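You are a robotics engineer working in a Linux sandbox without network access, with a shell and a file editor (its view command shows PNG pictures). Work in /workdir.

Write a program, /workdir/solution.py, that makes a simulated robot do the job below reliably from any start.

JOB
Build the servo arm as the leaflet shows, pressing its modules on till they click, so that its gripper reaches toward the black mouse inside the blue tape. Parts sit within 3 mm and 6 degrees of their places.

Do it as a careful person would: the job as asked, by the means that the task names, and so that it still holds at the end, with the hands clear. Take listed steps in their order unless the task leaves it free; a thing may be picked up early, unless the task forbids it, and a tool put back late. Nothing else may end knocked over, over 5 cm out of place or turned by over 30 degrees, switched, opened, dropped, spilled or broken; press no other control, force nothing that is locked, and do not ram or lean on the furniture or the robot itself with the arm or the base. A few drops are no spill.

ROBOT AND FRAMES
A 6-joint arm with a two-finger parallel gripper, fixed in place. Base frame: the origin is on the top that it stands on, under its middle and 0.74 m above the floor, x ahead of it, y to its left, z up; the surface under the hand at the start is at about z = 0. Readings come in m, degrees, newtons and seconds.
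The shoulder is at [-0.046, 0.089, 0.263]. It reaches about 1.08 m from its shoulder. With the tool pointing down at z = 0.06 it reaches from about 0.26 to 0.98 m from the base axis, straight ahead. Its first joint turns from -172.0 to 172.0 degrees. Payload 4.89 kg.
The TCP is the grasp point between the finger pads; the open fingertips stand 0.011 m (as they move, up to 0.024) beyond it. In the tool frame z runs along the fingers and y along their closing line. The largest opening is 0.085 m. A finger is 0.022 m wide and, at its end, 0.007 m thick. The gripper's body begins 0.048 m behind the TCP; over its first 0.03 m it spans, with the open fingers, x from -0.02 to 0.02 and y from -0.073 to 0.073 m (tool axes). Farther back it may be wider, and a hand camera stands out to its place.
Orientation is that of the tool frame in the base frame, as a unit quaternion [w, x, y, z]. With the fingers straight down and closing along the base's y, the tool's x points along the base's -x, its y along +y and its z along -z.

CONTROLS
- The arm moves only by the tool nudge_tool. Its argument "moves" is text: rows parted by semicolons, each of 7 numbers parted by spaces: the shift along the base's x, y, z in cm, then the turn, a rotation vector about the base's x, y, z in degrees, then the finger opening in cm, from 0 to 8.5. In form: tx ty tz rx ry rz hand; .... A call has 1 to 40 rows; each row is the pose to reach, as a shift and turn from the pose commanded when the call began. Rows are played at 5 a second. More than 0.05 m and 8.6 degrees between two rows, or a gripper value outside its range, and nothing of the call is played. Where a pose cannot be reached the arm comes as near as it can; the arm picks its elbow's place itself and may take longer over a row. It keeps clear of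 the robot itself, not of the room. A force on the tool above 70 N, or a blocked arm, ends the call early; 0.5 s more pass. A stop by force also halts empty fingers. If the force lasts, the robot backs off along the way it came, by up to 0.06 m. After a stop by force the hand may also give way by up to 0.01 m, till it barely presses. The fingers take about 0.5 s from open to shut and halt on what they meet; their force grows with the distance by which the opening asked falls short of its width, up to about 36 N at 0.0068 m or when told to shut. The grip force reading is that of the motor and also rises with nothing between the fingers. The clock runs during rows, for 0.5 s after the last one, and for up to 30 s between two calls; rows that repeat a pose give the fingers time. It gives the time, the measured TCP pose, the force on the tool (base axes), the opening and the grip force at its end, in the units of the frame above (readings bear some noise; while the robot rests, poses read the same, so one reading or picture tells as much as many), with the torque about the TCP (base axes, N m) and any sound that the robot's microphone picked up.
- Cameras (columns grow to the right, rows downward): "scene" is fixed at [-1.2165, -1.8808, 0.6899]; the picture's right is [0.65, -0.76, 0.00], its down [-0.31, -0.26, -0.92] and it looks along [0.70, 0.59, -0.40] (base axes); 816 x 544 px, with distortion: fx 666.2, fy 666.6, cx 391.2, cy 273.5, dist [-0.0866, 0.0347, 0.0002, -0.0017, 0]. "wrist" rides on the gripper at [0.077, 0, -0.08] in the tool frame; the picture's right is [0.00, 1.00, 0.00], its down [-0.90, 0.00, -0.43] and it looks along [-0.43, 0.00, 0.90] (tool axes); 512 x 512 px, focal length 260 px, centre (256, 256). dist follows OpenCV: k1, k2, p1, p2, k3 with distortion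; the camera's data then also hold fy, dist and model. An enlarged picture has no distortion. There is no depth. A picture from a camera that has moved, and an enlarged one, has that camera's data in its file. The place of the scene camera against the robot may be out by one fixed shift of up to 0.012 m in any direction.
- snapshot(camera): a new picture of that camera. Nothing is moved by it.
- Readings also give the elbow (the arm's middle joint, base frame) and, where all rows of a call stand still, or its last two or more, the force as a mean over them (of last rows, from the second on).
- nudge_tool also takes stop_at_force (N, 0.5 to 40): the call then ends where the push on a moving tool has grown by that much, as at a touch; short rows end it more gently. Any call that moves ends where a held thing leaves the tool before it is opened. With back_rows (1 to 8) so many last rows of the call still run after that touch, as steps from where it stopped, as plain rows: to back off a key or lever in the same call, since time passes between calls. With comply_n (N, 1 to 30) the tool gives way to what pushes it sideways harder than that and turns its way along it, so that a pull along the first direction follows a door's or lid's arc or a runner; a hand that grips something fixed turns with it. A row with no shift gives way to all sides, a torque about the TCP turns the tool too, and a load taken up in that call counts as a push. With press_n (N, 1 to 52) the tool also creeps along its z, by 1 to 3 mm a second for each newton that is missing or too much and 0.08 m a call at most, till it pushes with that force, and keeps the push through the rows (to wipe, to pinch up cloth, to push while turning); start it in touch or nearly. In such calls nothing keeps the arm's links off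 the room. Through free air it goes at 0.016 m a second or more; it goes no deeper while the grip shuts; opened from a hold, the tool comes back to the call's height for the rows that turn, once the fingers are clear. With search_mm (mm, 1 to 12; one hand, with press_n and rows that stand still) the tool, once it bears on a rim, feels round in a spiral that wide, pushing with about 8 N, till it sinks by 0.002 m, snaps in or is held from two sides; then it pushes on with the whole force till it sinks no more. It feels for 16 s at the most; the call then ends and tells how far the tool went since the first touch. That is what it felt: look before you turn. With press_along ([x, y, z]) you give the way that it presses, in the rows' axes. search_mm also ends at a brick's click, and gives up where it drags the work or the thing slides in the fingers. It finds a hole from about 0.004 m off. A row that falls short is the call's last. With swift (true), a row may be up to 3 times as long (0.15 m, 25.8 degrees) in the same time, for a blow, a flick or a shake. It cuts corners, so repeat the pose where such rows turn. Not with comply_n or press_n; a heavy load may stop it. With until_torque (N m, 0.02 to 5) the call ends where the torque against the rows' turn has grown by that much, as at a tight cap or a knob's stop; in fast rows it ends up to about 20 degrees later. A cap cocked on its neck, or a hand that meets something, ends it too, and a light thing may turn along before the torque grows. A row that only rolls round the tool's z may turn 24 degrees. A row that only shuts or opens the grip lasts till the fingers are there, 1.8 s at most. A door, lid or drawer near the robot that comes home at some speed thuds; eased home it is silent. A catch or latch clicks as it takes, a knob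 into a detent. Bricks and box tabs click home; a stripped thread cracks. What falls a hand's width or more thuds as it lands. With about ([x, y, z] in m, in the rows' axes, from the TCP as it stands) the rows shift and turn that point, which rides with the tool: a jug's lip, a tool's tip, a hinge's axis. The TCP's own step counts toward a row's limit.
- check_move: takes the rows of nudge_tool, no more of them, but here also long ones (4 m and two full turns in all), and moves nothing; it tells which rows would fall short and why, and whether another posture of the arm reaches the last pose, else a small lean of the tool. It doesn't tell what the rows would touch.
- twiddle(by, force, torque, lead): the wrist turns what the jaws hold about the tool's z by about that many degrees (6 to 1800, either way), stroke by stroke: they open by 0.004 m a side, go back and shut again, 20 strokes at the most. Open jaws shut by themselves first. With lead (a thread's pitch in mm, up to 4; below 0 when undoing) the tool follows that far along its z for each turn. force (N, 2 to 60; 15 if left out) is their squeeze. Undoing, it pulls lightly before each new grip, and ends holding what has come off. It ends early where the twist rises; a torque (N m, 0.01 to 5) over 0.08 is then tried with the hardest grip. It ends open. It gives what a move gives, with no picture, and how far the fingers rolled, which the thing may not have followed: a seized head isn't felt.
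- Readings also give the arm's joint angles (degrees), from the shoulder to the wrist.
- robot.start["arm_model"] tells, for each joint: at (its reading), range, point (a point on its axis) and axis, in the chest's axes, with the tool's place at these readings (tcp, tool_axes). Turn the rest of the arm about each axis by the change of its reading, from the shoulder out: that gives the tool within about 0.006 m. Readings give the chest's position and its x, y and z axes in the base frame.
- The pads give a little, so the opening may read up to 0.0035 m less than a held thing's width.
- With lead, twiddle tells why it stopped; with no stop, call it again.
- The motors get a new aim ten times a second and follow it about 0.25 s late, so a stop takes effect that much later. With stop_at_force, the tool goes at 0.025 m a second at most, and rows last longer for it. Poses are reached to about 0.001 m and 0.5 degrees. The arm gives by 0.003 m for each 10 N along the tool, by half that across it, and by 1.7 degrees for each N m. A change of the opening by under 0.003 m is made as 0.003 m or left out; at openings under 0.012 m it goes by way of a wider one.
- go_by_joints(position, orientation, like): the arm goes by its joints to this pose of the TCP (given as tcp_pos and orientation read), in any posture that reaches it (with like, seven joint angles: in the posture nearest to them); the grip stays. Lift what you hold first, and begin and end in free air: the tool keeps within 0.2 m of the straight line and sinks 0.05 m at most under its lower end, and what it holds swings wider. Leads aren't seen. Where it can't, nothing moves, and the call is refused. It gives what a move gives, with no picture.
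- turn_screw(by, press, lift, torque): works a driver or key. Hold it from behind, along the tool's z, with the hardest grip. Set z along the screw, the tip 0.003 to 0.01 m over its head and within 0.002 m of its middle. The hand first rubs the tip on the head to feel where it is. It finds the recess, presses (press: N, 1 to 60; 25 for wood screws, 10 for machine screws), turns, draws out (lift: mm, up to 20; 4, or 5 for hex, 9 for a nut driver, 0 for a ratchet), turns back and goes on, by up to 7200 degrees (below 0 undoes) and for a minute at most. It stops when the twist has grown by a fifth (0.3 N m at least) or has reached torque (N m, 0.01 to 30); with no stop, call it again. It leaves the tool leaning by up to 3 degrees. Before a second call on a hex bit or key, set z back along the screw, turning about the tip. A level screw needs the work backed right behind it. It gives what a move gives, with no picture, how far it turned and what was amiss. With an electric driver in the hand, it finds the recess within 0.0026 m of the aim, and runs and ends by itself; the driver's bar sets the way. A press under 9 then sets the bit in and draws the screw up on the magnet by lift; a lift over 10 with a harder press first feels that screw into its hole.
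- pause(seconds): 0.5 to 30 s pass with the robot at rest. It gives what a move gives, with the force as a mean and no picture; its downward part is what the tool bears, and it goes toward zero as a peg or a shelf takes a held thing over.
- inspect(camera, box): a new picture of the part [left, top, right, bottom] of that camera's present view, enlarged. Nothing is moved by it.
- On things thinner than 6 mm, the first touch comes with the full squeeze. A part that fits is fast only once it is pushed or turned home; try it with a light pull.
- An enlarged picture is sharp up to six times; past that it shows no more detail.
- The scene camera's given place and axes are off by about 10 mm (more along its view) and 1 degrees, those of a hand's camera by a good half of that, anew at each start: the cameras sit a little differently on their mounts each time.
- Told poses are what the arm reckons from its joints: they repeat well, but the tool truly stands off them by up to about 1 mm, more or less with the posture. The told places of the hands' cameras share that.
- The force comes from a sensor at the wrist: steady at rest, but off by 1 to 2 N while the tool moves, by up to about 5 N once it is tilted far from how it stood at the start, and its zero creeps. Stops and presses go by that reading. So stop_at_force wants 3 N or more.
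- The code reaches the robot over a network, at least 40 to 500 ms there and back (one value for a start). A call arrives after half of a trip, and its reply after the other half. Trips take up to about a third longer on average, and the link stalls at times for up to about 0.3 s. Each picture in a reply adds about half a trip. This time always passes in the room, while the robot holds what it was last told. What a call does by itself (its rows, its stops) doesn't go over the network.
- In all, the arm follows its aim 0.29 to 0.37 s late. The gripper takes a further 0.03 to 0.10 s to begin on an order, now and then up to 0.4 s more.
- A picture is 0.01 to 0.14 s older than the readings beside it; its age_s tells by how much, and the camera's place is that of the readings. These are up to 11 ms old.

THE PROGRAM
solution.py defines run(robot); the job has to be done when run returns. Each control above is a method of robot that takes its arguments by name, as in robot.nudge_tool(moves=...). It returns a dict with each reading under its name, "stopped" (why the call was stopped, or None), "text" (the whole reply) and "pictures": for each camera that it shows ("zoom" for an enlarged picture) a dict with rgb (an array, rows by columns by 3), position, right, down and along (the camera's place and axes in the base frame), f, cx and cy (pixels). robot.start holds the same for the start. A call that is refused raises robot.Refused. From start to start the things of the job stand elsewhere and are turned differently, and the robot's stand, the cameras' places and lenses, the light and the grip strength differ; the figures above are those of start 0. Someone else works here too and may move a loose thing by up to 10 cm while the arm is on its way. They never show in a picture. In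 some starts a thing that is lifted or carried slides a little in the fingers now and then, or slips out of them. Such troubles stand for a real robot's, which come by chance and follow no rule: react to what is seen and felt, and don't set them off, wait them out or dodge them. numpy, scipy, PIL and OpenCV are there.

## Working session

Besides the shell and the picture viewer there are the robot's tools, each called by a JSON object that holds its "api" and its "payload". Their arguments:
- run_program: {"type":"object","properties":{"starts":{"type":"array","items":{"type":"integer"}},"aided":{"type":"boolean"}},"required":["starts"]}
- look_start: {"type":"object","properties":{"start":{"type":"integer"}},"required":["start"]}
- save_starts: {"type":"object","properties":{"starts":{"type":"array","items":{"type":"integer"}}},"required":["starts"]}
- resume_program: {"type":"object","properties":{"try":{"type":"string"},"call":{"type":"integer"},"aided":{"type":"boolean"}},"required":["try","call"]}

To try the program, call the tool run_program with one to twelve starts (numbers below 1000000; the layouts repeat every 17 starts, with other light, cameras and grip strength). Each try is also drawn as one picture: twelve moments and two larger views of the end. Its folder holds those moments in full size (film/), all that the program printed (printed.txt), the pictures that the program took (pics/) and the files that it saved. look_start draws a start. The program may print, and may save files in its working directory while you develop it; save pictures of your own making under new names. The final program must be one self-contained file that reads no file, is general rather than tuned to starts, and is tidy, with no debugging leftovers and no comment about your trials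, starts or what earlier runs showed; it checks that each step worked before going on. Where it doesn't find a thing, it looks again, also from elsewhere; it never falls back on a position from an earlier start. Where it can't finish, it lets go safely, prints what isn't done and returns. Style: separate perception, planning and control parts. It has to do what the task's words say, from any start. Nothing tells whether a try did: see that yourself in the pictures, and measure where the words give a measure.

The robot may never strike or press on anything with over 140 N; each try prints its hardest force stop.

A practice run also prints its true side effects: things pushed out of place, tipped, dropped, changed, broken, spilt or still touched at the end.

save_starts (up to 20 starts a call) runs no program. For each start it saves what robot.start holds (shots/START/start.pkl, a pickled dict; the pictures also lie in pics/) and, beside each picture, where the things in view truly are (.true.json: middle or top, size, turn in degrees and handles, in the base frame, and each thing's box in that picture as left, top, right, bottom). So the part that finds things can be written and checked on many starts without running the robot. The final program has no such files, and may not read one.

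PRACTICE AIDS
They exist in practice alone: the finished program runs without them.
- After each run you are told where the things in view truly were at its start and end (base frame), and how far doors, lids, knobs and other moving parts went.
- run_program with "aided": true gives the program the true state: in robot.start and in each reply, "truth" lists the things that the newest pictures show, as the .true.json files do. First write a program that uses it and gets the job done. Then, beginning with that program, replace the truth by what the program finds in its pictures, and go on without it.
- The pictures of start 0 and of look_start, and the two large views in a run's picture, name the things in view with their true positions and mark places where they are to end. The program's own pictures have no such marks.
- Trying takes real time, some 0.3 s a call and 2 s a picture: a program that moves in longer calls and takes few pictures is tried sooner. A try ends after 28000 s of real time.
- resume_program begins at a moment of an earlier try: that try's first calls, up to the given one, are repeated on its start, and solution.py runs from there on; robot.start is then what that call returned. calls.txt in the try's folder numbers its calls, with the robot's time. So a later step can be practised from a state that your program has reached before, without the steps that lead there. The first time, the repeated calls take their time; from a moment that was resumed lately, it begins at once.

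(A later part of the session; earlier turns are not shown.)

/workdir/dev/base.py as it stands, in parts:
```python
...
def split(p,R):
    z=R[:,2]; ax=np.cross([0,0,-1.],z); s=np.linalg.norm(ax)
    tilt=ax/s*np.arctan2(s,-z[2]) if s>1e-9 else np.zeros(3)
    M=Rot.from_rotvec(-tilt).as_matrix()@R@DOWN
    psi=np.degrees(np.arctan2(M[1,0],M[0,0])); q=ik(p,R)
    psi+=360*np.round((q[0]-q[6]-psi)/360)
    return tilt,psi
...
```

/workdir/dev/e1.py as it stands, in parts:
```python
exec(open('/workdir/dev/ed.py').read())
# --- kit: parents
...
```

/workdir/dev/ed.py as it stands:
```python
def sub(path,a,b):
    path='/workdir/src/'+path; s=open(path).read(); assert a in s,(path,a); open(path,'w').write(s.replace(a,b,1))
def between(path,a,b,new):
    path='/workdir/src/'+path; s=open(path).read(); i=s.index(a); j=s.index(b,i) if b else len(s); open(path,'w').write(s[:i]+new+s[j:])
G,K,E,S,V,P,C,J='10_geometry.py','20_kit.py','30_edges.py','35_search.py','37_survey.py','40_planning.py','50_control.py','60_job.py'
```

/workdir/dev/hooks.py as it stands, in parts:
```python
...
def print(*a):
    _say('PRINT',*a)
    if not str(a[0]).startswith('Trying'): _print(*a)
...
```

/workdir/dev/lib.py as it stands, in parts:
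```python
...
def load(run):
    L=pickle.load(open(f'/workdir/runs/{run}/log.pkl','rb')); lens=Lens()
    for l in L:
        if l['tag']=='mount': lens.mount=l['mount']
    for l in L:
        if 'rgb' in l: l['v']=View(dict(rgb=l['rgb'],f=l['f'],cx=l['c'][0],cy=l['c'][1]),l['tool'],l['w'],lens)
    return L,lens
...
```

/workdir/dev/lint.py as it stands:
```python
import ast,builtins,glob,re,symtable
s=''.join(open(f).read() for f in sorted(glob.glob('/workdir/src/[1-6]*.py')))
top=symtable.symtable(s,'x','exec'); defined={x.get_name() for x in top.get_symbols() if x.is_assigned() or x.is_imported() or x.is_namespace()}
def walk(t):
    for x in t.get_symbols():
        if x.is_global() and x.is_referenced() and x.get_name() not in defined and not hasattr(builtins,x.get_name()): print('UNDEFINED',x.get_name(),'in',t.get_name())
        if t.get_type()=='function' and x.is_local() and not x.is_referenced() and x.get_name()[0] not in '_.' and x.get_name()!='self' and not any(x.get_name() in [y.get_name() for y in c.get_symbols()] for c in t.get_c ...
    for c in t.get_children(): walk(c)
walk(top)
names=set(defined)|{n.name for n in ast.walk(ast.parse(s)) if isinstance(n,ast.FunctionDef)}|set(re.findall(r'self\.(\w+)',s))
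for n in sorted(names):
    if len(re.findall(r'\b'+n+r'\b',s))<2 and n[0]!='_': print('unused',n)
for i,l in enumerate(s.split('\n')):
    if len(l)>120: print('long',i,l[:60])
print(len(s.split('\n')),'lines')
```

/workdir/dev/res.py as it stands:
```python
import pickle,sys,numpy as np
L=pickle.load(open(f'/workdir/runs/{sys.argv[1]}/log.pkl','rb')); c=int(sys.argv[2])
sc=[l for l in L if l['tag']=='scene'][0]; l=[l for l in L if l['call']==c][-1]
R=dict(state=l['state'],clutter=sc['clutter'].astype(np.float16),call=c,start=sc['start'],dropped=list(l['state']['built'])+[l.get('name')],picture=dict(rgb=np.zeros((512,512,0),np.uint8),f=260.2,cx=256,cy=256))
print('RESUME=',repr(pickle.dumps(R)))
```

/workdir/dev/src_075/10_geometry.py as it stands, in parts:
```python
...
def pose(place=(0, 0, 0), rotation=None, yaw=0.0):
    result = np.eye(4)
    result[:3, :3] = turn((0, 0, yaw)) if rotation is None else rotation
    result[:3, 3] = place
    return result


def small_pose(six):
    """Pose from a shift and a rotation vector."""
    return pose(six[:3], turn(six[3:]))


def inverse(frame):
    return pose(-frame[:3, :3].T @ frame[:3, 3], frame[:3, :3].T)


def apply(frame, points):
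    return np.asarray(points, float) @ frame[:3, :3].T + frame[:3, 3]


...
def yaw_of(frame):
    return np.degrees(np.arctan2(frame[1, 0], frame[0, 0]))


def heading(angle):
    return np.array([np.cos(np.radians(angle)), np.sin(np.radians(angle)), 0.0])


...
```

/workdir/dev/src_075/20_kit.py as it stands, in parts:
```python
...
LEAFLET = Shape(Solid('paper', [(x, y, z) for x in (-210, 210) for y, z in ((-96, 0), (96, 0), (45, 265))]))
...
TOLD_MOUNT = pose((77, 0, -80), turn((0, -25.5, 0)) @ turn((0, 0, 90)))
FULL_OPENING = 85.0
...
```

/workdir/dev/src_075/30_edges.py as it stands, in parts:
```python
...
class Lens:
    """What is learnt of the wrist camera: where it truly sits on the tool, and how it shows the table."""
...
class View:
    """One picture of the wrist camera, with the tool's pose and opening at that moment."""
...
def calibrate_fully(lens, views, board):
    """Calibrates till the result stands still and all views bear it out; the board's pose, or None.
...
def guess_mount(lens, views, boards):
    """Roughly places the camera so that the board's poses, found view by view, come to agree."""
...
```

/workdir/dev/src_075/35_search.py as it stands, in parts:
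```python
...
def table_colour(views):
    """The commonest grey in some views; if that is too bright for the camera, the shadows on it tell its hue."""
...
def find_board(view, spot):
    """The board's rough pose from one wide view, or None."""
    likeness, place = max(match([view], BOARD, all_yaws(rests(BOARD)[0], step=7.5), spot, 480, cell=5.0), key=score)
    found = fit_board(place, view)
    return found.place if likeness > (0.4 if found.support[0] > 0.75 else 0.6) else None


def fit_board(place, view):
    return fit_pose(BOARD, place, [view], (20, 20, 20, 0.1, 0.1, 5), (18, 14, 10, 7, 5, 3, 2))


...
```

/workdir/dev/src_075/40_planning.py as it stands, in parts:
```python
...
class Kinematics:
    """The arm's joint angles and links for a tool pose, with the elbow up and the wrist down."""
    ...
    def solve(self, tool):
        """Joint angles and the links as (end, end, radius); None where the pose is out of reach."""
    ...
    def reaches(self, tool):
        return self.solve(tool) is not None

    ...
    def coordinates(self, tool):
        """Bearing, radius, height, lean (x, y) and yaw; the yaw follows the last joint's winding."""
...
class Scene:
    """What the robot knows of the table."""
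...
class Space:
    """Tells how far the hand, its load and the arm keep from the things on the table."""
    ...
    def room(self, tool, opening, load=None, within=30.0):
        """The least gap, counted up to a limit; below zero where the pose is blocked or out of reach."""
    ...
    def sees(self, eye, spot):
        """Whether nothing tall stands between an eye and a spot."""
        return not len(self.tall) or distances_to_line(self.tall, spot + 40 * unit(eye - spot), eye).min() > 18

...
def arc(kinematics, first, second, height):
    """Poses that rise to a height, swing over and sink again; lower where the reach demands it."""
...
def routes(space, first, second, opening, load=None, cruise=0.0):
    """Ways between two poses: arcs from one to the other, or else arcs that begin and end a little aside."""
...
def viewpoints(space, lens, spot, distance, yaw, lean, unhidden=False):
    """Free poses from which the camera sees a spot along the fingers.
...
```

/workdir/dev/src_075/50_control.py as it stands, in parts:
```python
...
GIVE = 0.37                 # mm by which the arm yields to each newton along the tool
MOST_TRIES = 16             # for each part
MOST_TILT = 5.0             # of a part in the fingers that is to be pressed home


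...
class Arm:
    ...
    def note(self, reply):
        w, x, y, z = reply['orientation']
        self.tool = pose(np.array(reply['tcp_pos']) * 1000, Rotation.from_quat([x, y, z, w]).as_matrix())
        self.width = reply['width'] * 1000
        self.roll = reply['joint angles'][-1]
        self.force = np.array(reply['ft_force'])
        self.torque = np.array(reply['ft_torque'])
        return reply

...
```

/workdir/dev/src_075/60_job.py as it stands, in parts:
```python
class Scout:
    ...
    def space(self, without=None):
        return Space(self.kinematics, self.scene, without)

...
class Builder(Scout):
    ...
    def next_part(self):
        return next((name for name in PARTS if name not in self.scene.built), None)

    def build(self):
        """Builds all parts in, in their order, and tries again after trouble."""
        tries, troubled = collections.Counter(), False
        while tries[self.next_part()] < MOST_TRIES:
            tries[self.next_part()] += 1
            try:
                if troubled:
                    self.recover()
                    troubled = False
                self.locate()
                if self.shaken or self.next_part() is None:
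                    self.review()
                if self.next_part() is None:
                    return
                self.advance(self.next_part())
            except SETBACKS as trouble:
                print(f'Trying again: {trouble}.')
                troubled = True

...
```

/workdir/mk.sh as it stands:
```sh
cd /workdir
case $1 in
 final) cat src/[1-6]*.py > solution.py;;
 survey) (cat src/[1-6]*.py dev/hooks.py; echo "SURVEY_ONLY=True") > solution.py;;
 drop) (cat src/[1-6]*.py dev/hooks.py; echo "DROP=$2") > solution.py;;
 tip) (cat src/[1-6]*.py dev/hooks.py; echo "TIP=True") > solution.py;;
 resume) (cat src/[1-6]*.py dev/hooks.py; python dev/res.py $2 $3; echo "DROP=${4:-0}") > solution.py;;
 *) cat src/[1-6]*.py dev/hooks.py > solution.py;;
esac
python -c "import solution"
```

```bash
cd /workdir && sed -n 1,118p src/40_planning.py; sed -n 200,400p src/40_planning.py
```

```text
# ======================================================================================
# Planning
# ======================================================================================

HOVER = 60.0                # how far before a grasp the hand stops to look
EASY_REACH = 620.0          # the distance from the shoulder at which the arm moves most freely
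PLAY = 1.2                  # by how much a socket can turn on its peg
FIRM_DEPTH = 5.5            # how far the pads should reach over a face, so that it is not squeezed out
SAFE_TIP = 24.0             # how far past its balance a part is best let go, as its true weight is not known
STANDING = 0.9995           # the cosine of the tilt up to which a part counts as upright


class Kinematics:
    """The arm's joint angles and links for a tool pose, with the elbow up and the wrist down."""

    def __init__(self, start):
        model = start['arm_model']
        points, axes = np.array(model['point']) * 1000, np.array(model['axis'])
        side = axes[1]
        self.shoulder = np.array(start['chest position']) * 1000 + points[0]
        self.offset = (points[6] - points[0]) @ side
        self.upper, self.fore = (np.linalg.norm(np.cross(points[b] - points[a], side)) for a, b in ((1, 3), (3, 4)))
        self.wrist = abs((points[6] - points[4]) @ axes[5])
        self.hand = (np.array(model['tcp']) * 1000 - points[5]) @ axes[6]
        self.limits = np.delete(np.array(model['range']), 2, axis=0) + [3, -3]
        self.limits[1, 0] = -13         # the elbow stays out of the space behind the robot
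        self.limits[2] = (9, 157)
        self.limits[4] = (25, 155)

    def solve(self, tool):
        """Joint angles and the links as (end, end, radius); None where the pose is out of reach."""
        along = tool[:3, 2]
        centre = tool[:3, 3] - self.hand * along
        x, y, _ = centre - self.shoulder
        if np.hypot(x, y) < self.offset + 12:
            return None
        swing = np.degrees(np.arctan2(y, x) - np.arcsin(self.offset / np.hypot(x, y)))
        ahead, side = heading(swing), heading(swing + 90)
        stub = unit(np.array([-along[2] * side[1], along[2] * side[0], along[0] * side[1] - along[1] * side[0]]))
        knuckle = centre - self.wrist * stub
        out, up = (knuckle - self.shoulder) @ ahead, knuckle[2] - self.shoulder[2]
        cosine = (out ** 2 + up ** 2 - self.upper ** 2 - self.fore ** 2) / (2 * self.upper * self.fore)
        if abs(cosine) > 1:
            return None
        bend = np.arccos(cosine)
        lean = np.arctan2(out, up) - np.arctan2(self.fore * np.sin(bend), self.upper + self.fore * cosine)
        pitch = lean + bend - np.arctan2(-stub[2], stub @ ahead)
        roll = np.arctan2(tool[:3, 1] @ stub, -tool[:3, 0] @ stub)
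        joints = np.r_[swing, np.degrees([lean, bend, pitch, np.arccos(np.clip(along @ side, -1, 1)), roll])]
        if (joints < self.limits[:, 0]).any() or (joints > self.limits[:, 1]).any():
            return None
        elbow = self.shoulder + self.upper * (ahead * np.sin(lean) + np.array(Z) * np.cos(lean))
        aside = self.offset * side
        fore_end = knuckle - aside + 14 * unit(knuckle - aside - elbow)
        links = [(self.shoulder + aside, elbow + aside, 62), (elbow, elbow + aside, 62), (elbow, fore_end, 50),
                 (knuckle - aside - 20 * side, knuckle, 46), (knuckle - 35 * stub, centre, 44),
                 (centre - 35 * along, centre + 90 * along, 44)]
        return joints, links

    def reaches(self, tool):
        return self.solve(tool) is not None

    def eased(self, tool, roll):
        """A pose close by that takes the joints away from their ends."""
        outward = unit((tool[:3, 3] - self.shoulder) * (1, 1, 0))
        shift = 12 * outward * np.sign(EASY_REACH - self.radius(tool[:3, 3]))
        return shifted(tool, shift) @ pose(yaw=np.clip(roll, -165, 165) - roll)

    def roll(self, tool):
        return self.solve(tool)[0][5]

    def radius(self, points):
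        return np.linalg.norm((points - self.shoulder)[..., :2], axis=-1)

    def serves(self, point):
        """Whether a point lies clear of the robot's own base and not far beyond its reach."""
        return 160 < self.radius(point) < 1170

    def bearing(self, point):
        return np.degrees(np.arctan2(point[1] - self.shoulder[1], point[0] - self.shoulder[0]))

    def coordinates(self, tool):
        """Bearing, radius, height, lean (x, y) and yaw; the yaw follows the last joint's winding."""
        x, y, _ = tool[:3, 3] - self.shoulder
        along = tool[:3, 2]
        lean = unit([along[1], -along[0], 0]) * np.degrees(np.arccos(np.clip(-along[2], -1, 1)))
        bearing, yaw = np.degrees(np.arctan2(y, x)), yaw_of(turn(-lean) @ tool[:3, :3] @ DOWNWARD)
        solved = self.solve(tool)
        wound = solved[0][0] - solved[0][5] if solved else bearing
        return np.array([bearing, np.hypot(x, y), tool[2, 3], lean[0], lean[1], wound + wrap(yaw - wound)])

    def tool_at(self, values):
        bearing, radius, height, lean_x, lean_y, yaw = values
        place = np.r_[self.shoulder[:2] + radius * heading(bearing)[:2], height]
        return pose(place, turn((lean_x, lean_y, 0)) @ turn((0, 0, yaw)) @ DOWNWARD)


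@dataclass
class Scene:
    """What the robot knows of the table."""
    table: float                                    # the height below which nothing may go
    board: np.ndarray = None
    wall: np.ndarray = None                         # a frame whose y axis points out of the free space
    ground: np.ndarray = None                       # the sides of a region that surely is table
    loose: dict = field(default_factory=dict)       # name of a part: its pose
    built: dict = field(default_factory=dict)       # name of a part: its pose on the board
    fixtures: list = field(default_factory=list)    # (shape, pose)
    clutter: np.ndarray = field(default_factory=lambda: np.zeros((0, 3)))
    barred: list = field(default_factory=list)      # poses of the tool that it could not get to
    mishaps: list = field(default_factory=list)     # (name, hold, way up) of releases after which a part fell wrong

    def structure(self):
        """The board and the parts on it as (shape, pose) in the board's frame."""
        return [(BOARD, np.eye(4))] + [(PARTS[name].shape, place) for name, place in self.built.items()]

    def lying_free(self):

def box_gaps(boxes, points):
    """The least distance from each box to some points."""
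    if not len(points):
        return np.full(len(boxes), np.inf)
    outside = np.maximum(boxes[:, None, 0] - points, points - boxes[:, None, 1])
    return (np.sqrt((np.maximum(outside, 0) ** 2).sum(2)) + np.minimum(outside.max(2), 0)).min(1)


def distances_to_line(points, first, second):
    share = np.clip((points - first) @ (second - first) / ((second - first) ** 2).sum(), 0, 1)
    return np.linalg.norm(points - first - share[:, None] * (second - first), axis=1)


CORNERS = np.array(list(itertools.product((0, 1), repeat=3)))


def box_corners(boxes, frame):
    return apply(frame, boxes[:, CORNERS, np.arange(3)])


def lowest(boxes, frame):
    return box_corners(boxes, frame)[..., 2].min()


@dataclass
class Load:
    """A part in the fingers."""
    name: str
    width: float            # between the pads
    hold: np.ndarray        # the part's pose in the tool's frame

    @property
    def shape(self):
        return PARTS[self.name].shape


class Space:
    """Tells how far the hand, its load and the arm keep from the things on the table."""

    def __init__(self, kinematics, scene, without=None):
        self.kinematics, self.scene, self.table = kinematics, scene, scene.table
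        cloud = scene.cloud(without)
        self.points = cloud[cloud[:, 0].argsort()]
        self.columns = self.points.T.copy()
        tall = cloud[cloud[:, 2] > 45]
        self.tall = tall[np.unique(np.round(tall / 10), axis=0, return_index=True)[1]]

    def near(self, boxes, frame, within):
        """The least gap between some boxes and the things, counted up to a limit."""
        bounds = np.array([boxes[:, 0].min(0) - within, boxes[:, 1].max(0) + within])
        corners = box_corners(bounds[None], frame)[0]
        low, high = corners.min(0), corners.max(0)
        slab = slice(*np.searchsorted(self.columns[0], (low[0], high[0])))
        _, y, z = self.columns[:, slab]
        close = self.points[slab][(y > low[1]) & (y < high[1]) & (z > low[2]) & (z < high[2])]
        local = (close - frame[:3, 3]) @ frame[:3, :3]
        return min(box_gaps(boxes, local[((local > bounds[0]) & (local < bounds[1])).all(1)]).min(), within)

    def room(self, tool, opening, load=None, within=30.0):
        """The least gap, counted up to a limit; below zero where the pose is blocked or out of reach."""
        solved = self.kinematics.solve(tool)
        if solved is None:
            return -100.0
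        boxes = hand_boxes(opening)
        if lowest(boxes[:2], tool) < self.table + 1.2:
            return -100.0
        gap = min(self.near(boxes[:6], tool, within), self.near(boxes[6:], tool, within),
                  lowest(boxes[4:], tool) - self.table)
        if self.scene.wall is not None:
            outward, bound = self.scene.wall[:3, 1], self.scene.wall[:3, 1] @ self.scene.wall[:3, 3]
            gap = min(gap, bound - (box_corners(boxes, tool) @ outward).max(),
                      *(bound - max(first @ outward, second @ outward) - radius for first, second, radius in solved[1]))
        for first, second, radius in solved[1][2:]:
            gap = min(gap, min(first[2], second[2]) - radius - self.table)
        for first, second, radius in solved[1]:
            if len(self.tall) and min(first[2], second[2]) - radius - within < self.tall[:, 2].max():
                gap = min(gap, distances_to_line(self.tall, first, second).min() - radius - 6)
        if load is not None:
            place = tool @ load.hold
            gap = min(gap, self.near(load.shape.bounds, place, within), foot(load.shape, place)[2] - self.table)
        return gap

    def sees(self, eye, spot):
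        """Whether nothing tall stands between an eye and a spot."""
        return not len(self.tall) or distances_to_line(self.tall, spot + 40 * unit(eye - spot), eye).min() > 18

    def room_along(self, tools, opening, load=None, needed=-99.0):
        least = np.inf
        for tool in tools:
            least = min(least, self.room(tool, opening, load))
            if least < needed:
                break
        return least


def straight(first, second, spacing=20.0):
    """Poses on the straight way between two poses, without the first."""
    shift, spin = second[:3, 3] - first[:3, 3], turn_of(second[:3, :3] @ first[:3, :3].T)
    count = int(max(np.linalg.norm(shift) / spacing, np.linalg.norm(spin) / 6)) + 1
    return [pose(first[:3, 3] + shift * k / count, turn(spin * k / count) @ first[:3, :3]) for k in range(1, count + 1)]


def arc(kinematics, first, second, height):
    """Poses that rise to a height, swing over and sink again; lower where the reach demands it."""
    start, goal = kinematics.coordinates(first), kinematics.coordinates(second)
    change = goal - start
    length = np.hypot(np.radians(change[0]) * max(start[1], goal[1]), change[1])
    count = int(max(length / 22, (abs(change[5]) + np.hypot(*change[3:5])) / 6)) + 1
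    corners = []
    for share in np.linspace(0, 1, count + 1):
        values = start + share * change
        for level in np.r_[np.arange(height, min(start[2], goal[2]), -12.0), values[2]]:
            tool = kinematics.tool_at(np.r_[values[:2], level, values[3:]])
            if kinematics.reaches(tool):
                corners.append(tool)
                break
        else:
            return None
    corners = [first] + corners + [second]
    legs = [(a, b) for a, b in zip(corners, corners[1:]) if max(difference(a, b)) > 0.01]
    return [tool for a, b in legs for tool in straight(a, b, 25)] or [second]


def arcs(space, first, second, opening, load=None, cruise=0.0, margin=22.0):
    """Ways between two poses: those that keep a margin, the lowest first, and then the roomiest of the others."""
    ends = min(space.room(first, opening, load), space.room(second, opening, load))
    needed = min(margin, ends - 1.5)
    least, tight = min(3.0, needed - 1), []
    for height in max(first[2, 3], second[2, 3], cruise) + np.array([0, 25, 50, 80, 115, 150, 200, 260, 330]):
        tools = arc(space.kinematics, first, second, height)
        if tools is None:
            continue
        between = [tool for tool in tools if min(np.linalg.norm((tool - end)[:2, 3]) for end in (first, second)) > 35]
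        room = space.room_along(tools, opening, load, least)
        if room >= needed and space.room_along(between, opening, load, margin) >= margin:
            yield tools
        elif room > least:
            tight.append((room - height / 100, tools))
    yield from (tools for _, tools in sorted(tight, key=score, reverse=True))


def way_out(space, tool, opening, load):
    """Poses that lead from a pose to one from which the hand can rise, if something overhangs it."""
    needed = min(space.room(tool, opening, load), 10) - 1.5
    for distance in (0, 40, 80, 130):
        options = []
        for angle in range(0, 360, 30 if distance else 360):
            way = straight(tool, shifted(tool, distance * (heading(angle) + (0, 0, 0.15))), 10)
            above = [shifted(way[-1], (0, 0, rise)) for rise in range(20, 240, 20)]
            above = list(itertools.takewhile(space.kinematics.reaches, above))
            room = space.room_along(way + above, opening, load, needed)
            if room >= needed:
                options.append((room + space.room(way[-1], opening, load), way))
        if options:
            return max(options, key=score)[1]
    return [tool]


def routes(space, first, second, opening, load=None, cruise=0.0):
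    """Ways between two poses: arcs from one to the other, or else arcs that begin and end a little aside."""
    direct = arcs(space, first, second, opening, load, cruise)
    best = next(direct, None)
    if best is not None:
        yield best
        yield from direct
    else:
        out, back = (way_out(space, end, opening, load) for end in (first, second))
        for between in arcs(space, out[-1], back[-1], opening, load, cruise):
            yield out + between + back[::-1] + [second]


def attitude(yaw, toward=0.0, lean=0.0):
    """The tool's axes: turned by a yaw, and leaning so that the fingers point toward a bearing."""
    return turn(heading(toward - 90) * lean) @ turn((0, 0, yaw)) @ DOWNWARD


def viewpoints(space, lens, spot, distance, yaw, lean, unhidden=False):
    """Free poses from which the camera sees a spot along the fingers.

    Those come first that are nearest to a wished yaw and lean (outward, leftward), both from the spot's bearing.
    """
    bearing = space.kinematics.bearing(spot)
    options = itertools.product((0, 50, -50, 100, -100, 180), range(-40, 41, 10), (-30, -20, 0, 20, 30), (0, 90))
    for spin, outward, leftward, farther in sorted(
            options, key=lambda o: abs(o[0]) / 4 + np.hypot(o[1] - lean[0], o[2] - lean[1]) + o[3] / 5):
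        slant = np.hypot(outward, leftward)
        axes = attitude(bearing + yaw + spin, bearing + np.degrees(np.arctan2(leftward, outward)), slant)
        away = (distance + farther) / np.cos(np.radians(slant)) ** 0.7
        tool = pose(spot - axes[:, 2] * away - axes @ lens.mount[:3, 3], axes)
        if space.room(tool, FULL_OPENING) >= 20 and (not unhidden or space.sees((tool @ lens.mount)[:3, 3], spot)):
            yield tool


def finger_axes(closing, up, lean=0.0):
    """The tool's axes for closing along a line, with the fingers pointing down but for a lean about that line."""
    along = turn(closing * lean) @ unit(closing * (closing @ up) - up)
    return np.c_[np.cross(closing, along), closing, along]


def pinch_pose(pinch, place, flip):
```

```bash
cd /workdir && sh mk.sh final && cat > dev/t_10004.py <<'E'
import sys,time
sys.argv=['x']
exec(open('/workdir/dev/replay.py').read().split("if __name__")[0])
lens=Lens(); K=Kinematics(pickle.load(open('/workdir/shots/10004/start.pkl','rb')))
def view(n):
    f=glob.glob(f'/workdir/runs/075_start10004/pics/{n:03d}_*.png')[0]
    p=json.load(open(f[:-4]+'.json')); p['rgb']=cv2.imread(f)[...,::-1].copy()
    axes=Rotation.from_matrix(np.c_[p['right'],p['down'],p['along']]).as_matrix()
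    return View(p,pose(np.array(p['position'])*1000,axes)@inverse(TOLD_MOUNT),85.2,lens)
sc=Scene(table=LEAFLET.high[2]); sc.board=pose((605,270,0)); print(K.shoulder,sc.table)
sp=Space(K,sc)
for n in (30,36):
    T=view(n).tool; s=K.solve(T)
    print(n,T[:3,3],K.coordinates(T),s and s[0],sp.room(T,85), K.limits.tolist())
    for spot in ((405,70,0),(405,270,0),(605,270,0)):
        G_=next(viewpoints(sp,lens,np.array(spot,float),470,100,(0,0)))
        print('  goal',G_[:3,3],K.coordinates(G_),len(list(itertools.islice(routes(sp,T,G_,85,None,sc.table+175),3))))
        for h in (0,25,80):
            a=arc(K,T,G_,max(T[2,3],G_[2,3],sc.table+175)+h); print('     ',h,None if a is None else [round(sp.room(t,85)) for t in a])
E
python dev/t_10004.py
```

```text
[ 59.9   0.1 262.9] 265.0
30 [276.2 429.6 392.6] [ 63.3 480.9 392.6   0.   -0.1 -27.2] [ 47.1  -3.6 101.3  97.8  90.1  74.3] 30.0 [[-167.0, 167.0], [-13.0, 109.0], [9.0, 157.0], [-63.0, 270.0], [25.0, 155.0], [-172.0, 172.0]]
  goal [444.3 155.3 391.4] [ 22.  414.5 391.4  -2.    9.8 111.5] 3
      0 [30, 30, 30, 30, 30, 30, 30, 30, 30, 30, 30, 30, 30, 30, 30, 30, 30, 30, 30, 30, 30, 30, 30, 30, 30, 30, 30, 30, 30]
      25 [30, 30, 30, 30, 30, 30, 30, 30, 30, 30, 30, 30, 30, 30, 30, 30, 30, 30, 30, 30, 30, 30, 30, 30, 30, 30, 30, 30, 30, 30, 30]
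      80 [30, 30, 30, 30, 30, 30, 30, 30, 30, 30, 30, 30, 30, 30, 30, 30, 30, 30, 30, 30, 30, 30, 30, 30, 30, 30, 30, 30, 30, 30, 30, 30, 30, 30, 30, 30, 30]
  goal [347.8 321.5 390. ] [ 48.2 431.5 390.    0.   -0.  138. ] 3
      0 [30, 30, 30, 30, 30, 30, 30, 30, 30, 30, 30, 30, 30, 30, 30, 30, 30, 30, 30, 30, 30, 30, 30, 30, 30, 30, 30, 30, 30, 30, 30, 30, 30]
      25 [30, 30, 30, 30, 30, 30, 30, 30, 30, 30, 30, 30, 30, 30, 30, 30, 30, 30, 30, 30, 30, 30, 30, 30, 30, 30, 30, 30, 30, 30, 30, 30, 30, 30, 30]
      80 [30, 30, 30, 30, 30, 30, 30, 30, 30, 30, 30, 30, 30, 30, 30, 30, 30, 30, 30, 30, 30, 30, 30, 30, 30, 30, 30, 30, 30, 30, 30, 30, 30, 30, 30, 30, 30, 30, 30, 30]
  goal [559.4 332.  390. ] [ 33.6 599.7 390.    0.   -0.  126.3] 3
      0 [30, 30, 30, 30, 30, 30, 30, 30, 30, 30, 30, 30, 30, 30, 30, 30, 30, 30, 30, 30, 30, 30, 30, 30, 30, 30, 30, 30, 30, 30, 30]
      25 [30, 30, 30, 30, 30, 30, 30, 30, 30, 30, 30, 30, 30, 30, 30, 30, 30, 30, 30, 30, 30, 30, 30, 30, 30, 30, 30, 30, 30, 30, 30, 30, 30]
      80 [30, 30, 30, 30, 30, 30, 30, 30, 30, 30, 30, 30, 30, 30, 30, 30, 30, 30, 30, 30, 30, 30, 30, 30, 30, 30, 30, 30, 30, 30, 30, 30, 30, 30, 30, 30, 30, 30]
36 [162.5 361.5 394.3] [ 74.2 375.7 394.3  -8.5   4.7 161.9] None -100.0 [[-167.0, 167.0], [-13.0, 109.0], [9.0, 157.0], [-63.0, 270.0], [25.0, 155.0], [-172.0, 172.0]]
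  goal [444.3 155.3 391.4] [ 22.  414.5 391.4  -2.    9.8 111.5] 3
      0 None
      25 [-100, -100, 30, 30, 30, 30, 30, 30, 30, 30, 30, 30, 30, 30, 30, 30, 30, 30, 30, 30, 30, 30, 30, 30]
      80 [-100, -100, 30, 30, 30, 30, 30, 30, 30, 30, 30, 30, 30, 30, 30, 30, 30, 30, 30, 30, 30, 30, 30, 30, 30, 30, 30, 30, 30, 30]
  goal [347.8 321.5 390. ] [ 48.2 431.5 390.    0.   -0.  138. ] 3
      0 None
      25 [-100, -100, 30, 30, 30, 30, 30, 30, 30, 30, 30, 30, 30, 30, 30, 30, 30]
      80 [-100, -100, 30, 30, 30, 30, 30, 30, 30, 30, 30, 30, 30, 30, 30, 30, 30, 30, 30, 30, 30, 30]
  goal [559.4 332.  390. ] [ 33.6 599.7 390.    0.   -0.  126.3] 3
      0 None
      25 [-100, -100, 30, 30, 30, 30, 30, 30, 30, 30, 30, 30, 30, 30, 30, 30, 30, 30, 30, 30, 30, 30, 30, 30, 30, 30, 30, 30, 30]
      80 [-100, -100, 30, 30, 30, 30, 30, 30, 30, 30, 30, 30, 30, 30, 30, 30, 30, 30, 30, 30, 30, 30, 30, 30, 30, 30, 30, 30, 30, 30, 30, 30, 30, 30]
```

```bash
cd /workdir && cat >> dev/t_10004.py <<'E'
print('-----')
V=[view(n) for n in (5,8,12,15,19,23,26)]
lens.table=table_colour([V[0]]); board=find_board(V[0],K.shoulder*(1,1,0)+600*heading(0))
rough=guess_mount(lens,V[1:],[fit_board(board,v).place for v in V[1:]]); board=calibrate_fully(lens,V[1:],rough)
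sc.board=pose(board[:3,3],yaw=yaw_of(board)); sp=Space(K,sc); print(board[:3,3],lens.mount[:3,3])
T=next(viewpoints(sp,lens,apply(sc.board,(-400,0,0)),470,100,(0,0)))
print(T[:3,3],K.solve(T)[0])
pickle.dump((sc.board,lens.mount,T),open('/workdir/dev/t10004.pkl','wb'))
rng=np.random.default_rng(0)
for k in range(8):
    Tn=T@small_pose(np.r_[rng.normal(0,0.3,3),rng.normal(0,0.1,3)]) if k else T
    s=K.solve(Tn); out=[]
    for x,y in ((-400,-200),(-200,-200),(-200,0),(-200,200),(0,0),(200,0),(400,0)):
        G_=next(viewpoints(sp,lens,apply(sc.board,(x,y,0)),470,-100 if y>0 else 100,(0,0)))
        out.append(len(list(itertools.islice(routes(sp,Tn,G_,85,None,sc.table+175),3))))
    print(None if s is None else np.round(s[0],2).tolist(),out)
E
python dev/t_10004.py | sed -n '/-----/,$p'
```

```text
-----
[605.3 268.8   0.4] [ 80.9   4.9 -77. ]
[162.9 361.  393.9] [  54.1  -12.9  107.    84.1   91.3 -107.5]
[54.06, -12.94, 106.98, 84.13, 91.32, -107.51] [1, 1, 1, 1, 1, 1, 1]
[54.02, -12.94, 107.01, 84.15, 91.27, -107.51] [1, 1, 1, 1, 1, 1, 1]
[53.98, -12.9, 106.9, 83.95, 91.31, -107.58] [0, 0, 0, 0, 0, 0, 0]
[54.14, -12.87, 106.87, 83.99, 91.28, -107.46] [1, 1, 1, 1, 1, 1, 1]
None [3, 3, 3, 3, 3, 3, 3]
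[54.01, -12.88, 106.89, 84.0, 91.31, -107.53] [0, 0, 0, 0, 0, 0, 0]
[54.1, -12.96, 107.0, 84.19, 91.32, -107.43] [1, 1, 1, 1, 1, 1, 1]
None [3, 3, 3, 3, 3, 3, 3]
```

```bash
cd /workdir && for d in runs/0[2-7]*_start*; do [ -f $d/printed.txt ] && grep -q "The servo arm is built" $d/printed.txt && echo "$(tail -1 $d/calls.txt | awk '{print int($2)}') $d"; done | sort -n | tail -8
cat > dev/t_mc.py <<'E'
import sys,time
sys.argv=['x']
exec(open('/workdir/dev/replay.py').read().split("if __name__")[0])
lens=Lens(); K=Kinematics(pickle.load(open('/workdir/shots/10004/start.pkl','rb')))
board,lens.mount,T0=pickle.load(open('/workdir/dev/t10004.pkl','rb'))
sc=Scene(table=LEAFLET.high[2]); sc.board=board; sp=Space(K,sc)
G0=next(viewpoints(sp,lens,board[:3,3],470,100,(0,0)))
rng=np.random.default_rng(0); n=0
for k in range(60):
    Tn=T0@small_pose(np.r_[rng.normal(0,0.3,3),rng.normal(0,0.1,3)])
    if K.reaches(Tn): n+=next(routes(sp,Tn,G0,85,None,sc.table+175),None) is None
print('dead ends at the 10004 pose',n)
dead=tot=none=0
for k in range(500):
    spot=K.shoulder*(1,1,0)+rng.uniform(160,420 if k%4 else 1170)*heading(rng.uniform(-70,70))
    T=next(viewpoints(sp,lens,spot,rng.choice([430,470]),rng.choice([-100,100]),(0,0)),None)
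    if T is None: none+=1; continue
    Tn=T@small_pose(np.r_[rng.normal(0,0.3,3),rng.normal(0,0.1,3)])
    if not K.reaches(Tn): continue
    tot+=1
    if next(routes(sp,Tn,G0,85,None,sc.table+175),None) is None: dead+=1; print('  dead',K.solve(Tn)[0])
print('random viewpoints',tot,'dead',dead,'none',none)
E
(SRC=/workdir/dev/src_075 timeout 100 python dev/t_mc.py > dev/mc_before.txt 2>&1 &)
python - <<'E'
exec(open('dev/ed.py').read())
sub(P, '''    def eased(self, tool, roll):
''', '''    def at_ease(self, tool):
        """Whether a pose leaves each joint a little room to turn either way."""
        solved = self.solve(tool)
        return solved is not None and np.abs(self.limits - solved[0][:, None]).min() > 1.5

    def eased(self, tool, roll):
''')
sub(P, '''    """Poses that lead from a pose to one from which the hand can rise, if something overhangs it."""
''', '''    """Poses that lead to one from which the hand can rise, if something overhangs it or a joint is at its end."""
''')
sub(P, '''            if room >= needed:
                options.append((room + space.room(way[-1], opening, load), way))
''', '''            if room >= needed and space.kinematics.at_ease(way[-1]):
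                options.append((room + space.room(way[-1], opening, load), way))
''')
sub(P, '''        if space.room(tool, FULL_OPENING) >= 20 and (not unhidden or space.sees((tool @ lens.mount)[:3, 3], spot)):
            yield tool
''', '''        free = space.kinematics.at_ease(tool) and space.room(tool, FULL_OPENING) >= 20
        if free and (not unhidden or space.sees((tool @ lens.mount)[:3, 3], spot)):
            yield tool
''')
E
timeout 100 python dev/t_mc.py; echo BEFORE; cat dev/mc_before.txt
```

```text
1537 runs/023_start12
1700 runs/064_start14
1749 runs/036_start30
1828 runs/026_start23
2291 runs/055_start6008
2581 runs/062_start9
2935 runs/025_start17
3096 runs/062_start5
dead ends at the 10004 pose 0
random viewpoints 500 dead 0 none 0
BEFORE
```

```bash
cd /workdir && python - <<'E'
exec(open('dev/ed.py').read())
sub(C, '''MOST_TRIES = 16             # for each part
''', '''MOST_TRIES = 16             # for each part
MOST_TIME = 3600.0          # seconds after which no new step is begun
''')
sub(C, '''        self.roll = reply['joint angles'][-1]
''', '''        self.roll = reply['joint angles'][-1]
        self.time = reply['time_s']
''')
sub(J, '''        while tries[self.next_part()] < MOST_TRIES:
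''', '''        while tries[self.next_part()] < MOST_TRIES and self.arm.time < MOST_TIME:
''')
E
python - <<'E'
import pickle
s=pickle.load(open('/workdir/shots/10004/start.pkl','rb')); print([k for k in s], s['time_s'])
E
cat dev/mc_before.txt
(timeout 150 python dev/stress2.py 1000 1012 > dev/sa.txt 2>&1 &); timeout 150 python dev/stress2.py 1012 1024 > dev/sb.txt 2>&1; sleep 25; cat dev/sa.txt dev/sb.txt | cut -c1-200
```

```text
['stopped', 'text', 'time_s', 'tcp_pos', 'orientation', 'ft_force', 'ft_torque', 'width', 'grip_force', 'joint angles', 'elbow', 'chest position', 'chest axes', 'pictures', 'arm_model'] 0.0
dead ends at the 10004 pose 14
  dead [  59.9  -12.9  112.9   90.2   91.3 -107.9]
  dead [-106.6  -12.7  116.    80.9   90.5   35.6]
  dead [-42.1 -12.6 110.2  75.4  90.9  34.2]
  dead [ 23.1 -12.6 117.4  86.6 103.4 -71.9]
  dead [-89.1 -12.1 115.7  81.1  90.2  36.1]
  dead [ -64.1  -12.4  114.8  102.5   90.  -107.5]
  dead [ 75.6 -12.2 117.1  86.8 103.5 -72.3]
  dead [-99.3 -12.2 115.8  81.1  90.2  35.9]
  dead [-20.1 -12.9 116.2  81.   90.5  35.4]
  dead [  59.3  -12.8  112.9   90.3   91.2 -107.6]
  dead [   6.5  -12.9  106.4   73.7   92.6 -107.4]
  dead [-98.2 -12.8 112.3  82.   99.8  71.3]
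random viewpoints 499 dead 12 none 0
1000 1_start3 ['stop button:lean8/w30', 'elbow servo:lean15/w12', 'forearm:lean15/w28', 'counterweight:lean23/w28', 'gripper:lean8/w33', 'upper arm link:lean23/w24'] 8
1001 _start10 ['turntable:lean8/w56', 'gripper:lean8/w22'] 3
1002 _start12 ['base servo:lean15/w20', 'elbow servo:lean38/w41', 'forearm:lean8/w12', 'counterweight:lean45/w28', 'wrist servo:lean0/w34'] 3
1003 2_start3 ['shoulder servo:lean8/w42', 'counterweight:lean15/w28', 'gripper:lean0/w33', 'DRAG elbow servo [ -6.08 -34.47   0.  ] lean25', 'elbow servo:lean30/w18'] 8
1004 _start14 ['turntable:lean8/w56', 'shoulder servo:lean30/w18', 'forearm:lean0/w12', 'upper arm link:lean8/w26'] 3
1005 2_start7 ['mouse:lean0/w50', 'controller:lean8/w60', 'elbow servo:lean38/w41', 'forearm:lean38/w28', 'counterweight:lean38/w28', 'gripper:lean15/w33'] 4
1006 2_start8 ['turntable:lean8/w56', 'elbow servo:lean8/w42', 'forearm:lean15/w12'] 3
1007 1_start1 ['forearm:lean0/w12', 'wrist servo:lean15/w34', 'upper arm link:lean8/w32'] 4
1008 2_start4 ['controller:lean15/w46', 'base servo:lean8/w20', 'forearm:lean38/w28', 'counterweight:lean0/w28', 'gripper:lean8/w33'] 3
1009 _start14 ['controller:lean23/w46', 'turntable:lean23/w56', 'forearm:lean8/w28'] 3
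1010 _start14 ['shoulder servo:lean23/w42', 'forearm:lean0/w12', 'gripper:lean0/w33'] 3
1011 2_start3 ['stop button:lean8/w30', 'base servo:lean8/w53', 'shoulder servo:lean30/w41', 'forearm:lean15/w12', 'camera:lean0/w24', 'upper arm link:lean23/w32', 'DRAG elbow servo [-53.62 -45.     0
1012 _start15 ['controller:lean15/w46', 'forearm:lean15/w12'] 4
1013 1_start2 ['battery:lean8/w50', 'base servo:lean8/w53', 'elbow servo:lean23/w12', 'forearm:lean38/w28', 'counterweight:lean23/w28', 'upper arm link:lean30/w24'] 4
1014 _start12 ['shoulder servo:lean15/w45', 'elbow servo:lean23/w42', 'forearm:lean0/w12', 'counterweight:lean0/w28', 'upper arm link:lean8/w32'] 3
1015 _start11 ['DRAG base servo [-6.08 34.47  0.  ] lean38', 'base servo:lean53/w53', 'turntable:lean15/w12', 'shoulder servo:lean8/w42', 'elbow servo:lean30/w41', 'forearm:lean0/w12'] 5
1016 _start13 ['controller:lean23/w46', 'forearm:lean15/w28', 'counterweight:lean0/w28'] 2
1017 8_start5 ['elbow servo:lean15/w45', 'forearm:lean23/w12', 'counterweight:lean0/w28', 'upper arm link:lean30/w32'] 3
1018 3_start9 ['counterweight:lean15/w28', 'upper arm link:lean30/w32'] 2
1019 2_start4 ['elbow servo:lean23/w42', 'forearm:lean15/w12'] 2
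1020 3_start9 ['turntable:lean8/w56', 'shoulder servo:lean8/w42', 'elbow servo:lean8/w42', 'forearm:lean30/w28', 'counterweight:lean0/w28', 'upper arm link:lean23/w24'] 3
1021 1_start3 ['base servo:lean38/w40', 'shoulder servo:lean8/w42', 'forearm:lean8/w28', 'counterweight:lean23/w28', 'upper arm link:lean30/w32'] 3
1022 3_start9 ['controller:lean8/w60', 'base servo:lean15/w20', 'shoulder servo:lean8/w42', 'forearm:lean0/w12', 'upper arm link:lean23/w32'] 3
1023 2_start2 ['shoulder servo:lean30/w41', 'forearm:lean23/w28', 'counterweight:lean8/w28'] 2
```

```bash
cd /workdir && grep -n "way_out" src/*.py && sh mk.sh final && python dev/lint.py | grep -v "unused local"; cp solution.py dev/final_077.py; rm -rf dev/src_077; cp -r src dev/src_077; grep -n -i -E "truth|open\(|pickle|start [0-9]|trial|debug" solution.py; awk 'length>120' solution.py | wc -l
```

```text
src/40_planning.py:347:def way_out(space, tool, opening, load):
src/40_planning.py:372:        out, back = (way_out(space, end, opening, load) for end in (first, second))
unused run
2772 lines
1017:    trials = ((1, (2,)), (3, (4, 3, 2)), (3, (6, 4, 3, 2)))
1019:            for free, reaches in trials if reaches[0] <= farthest]
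0
```

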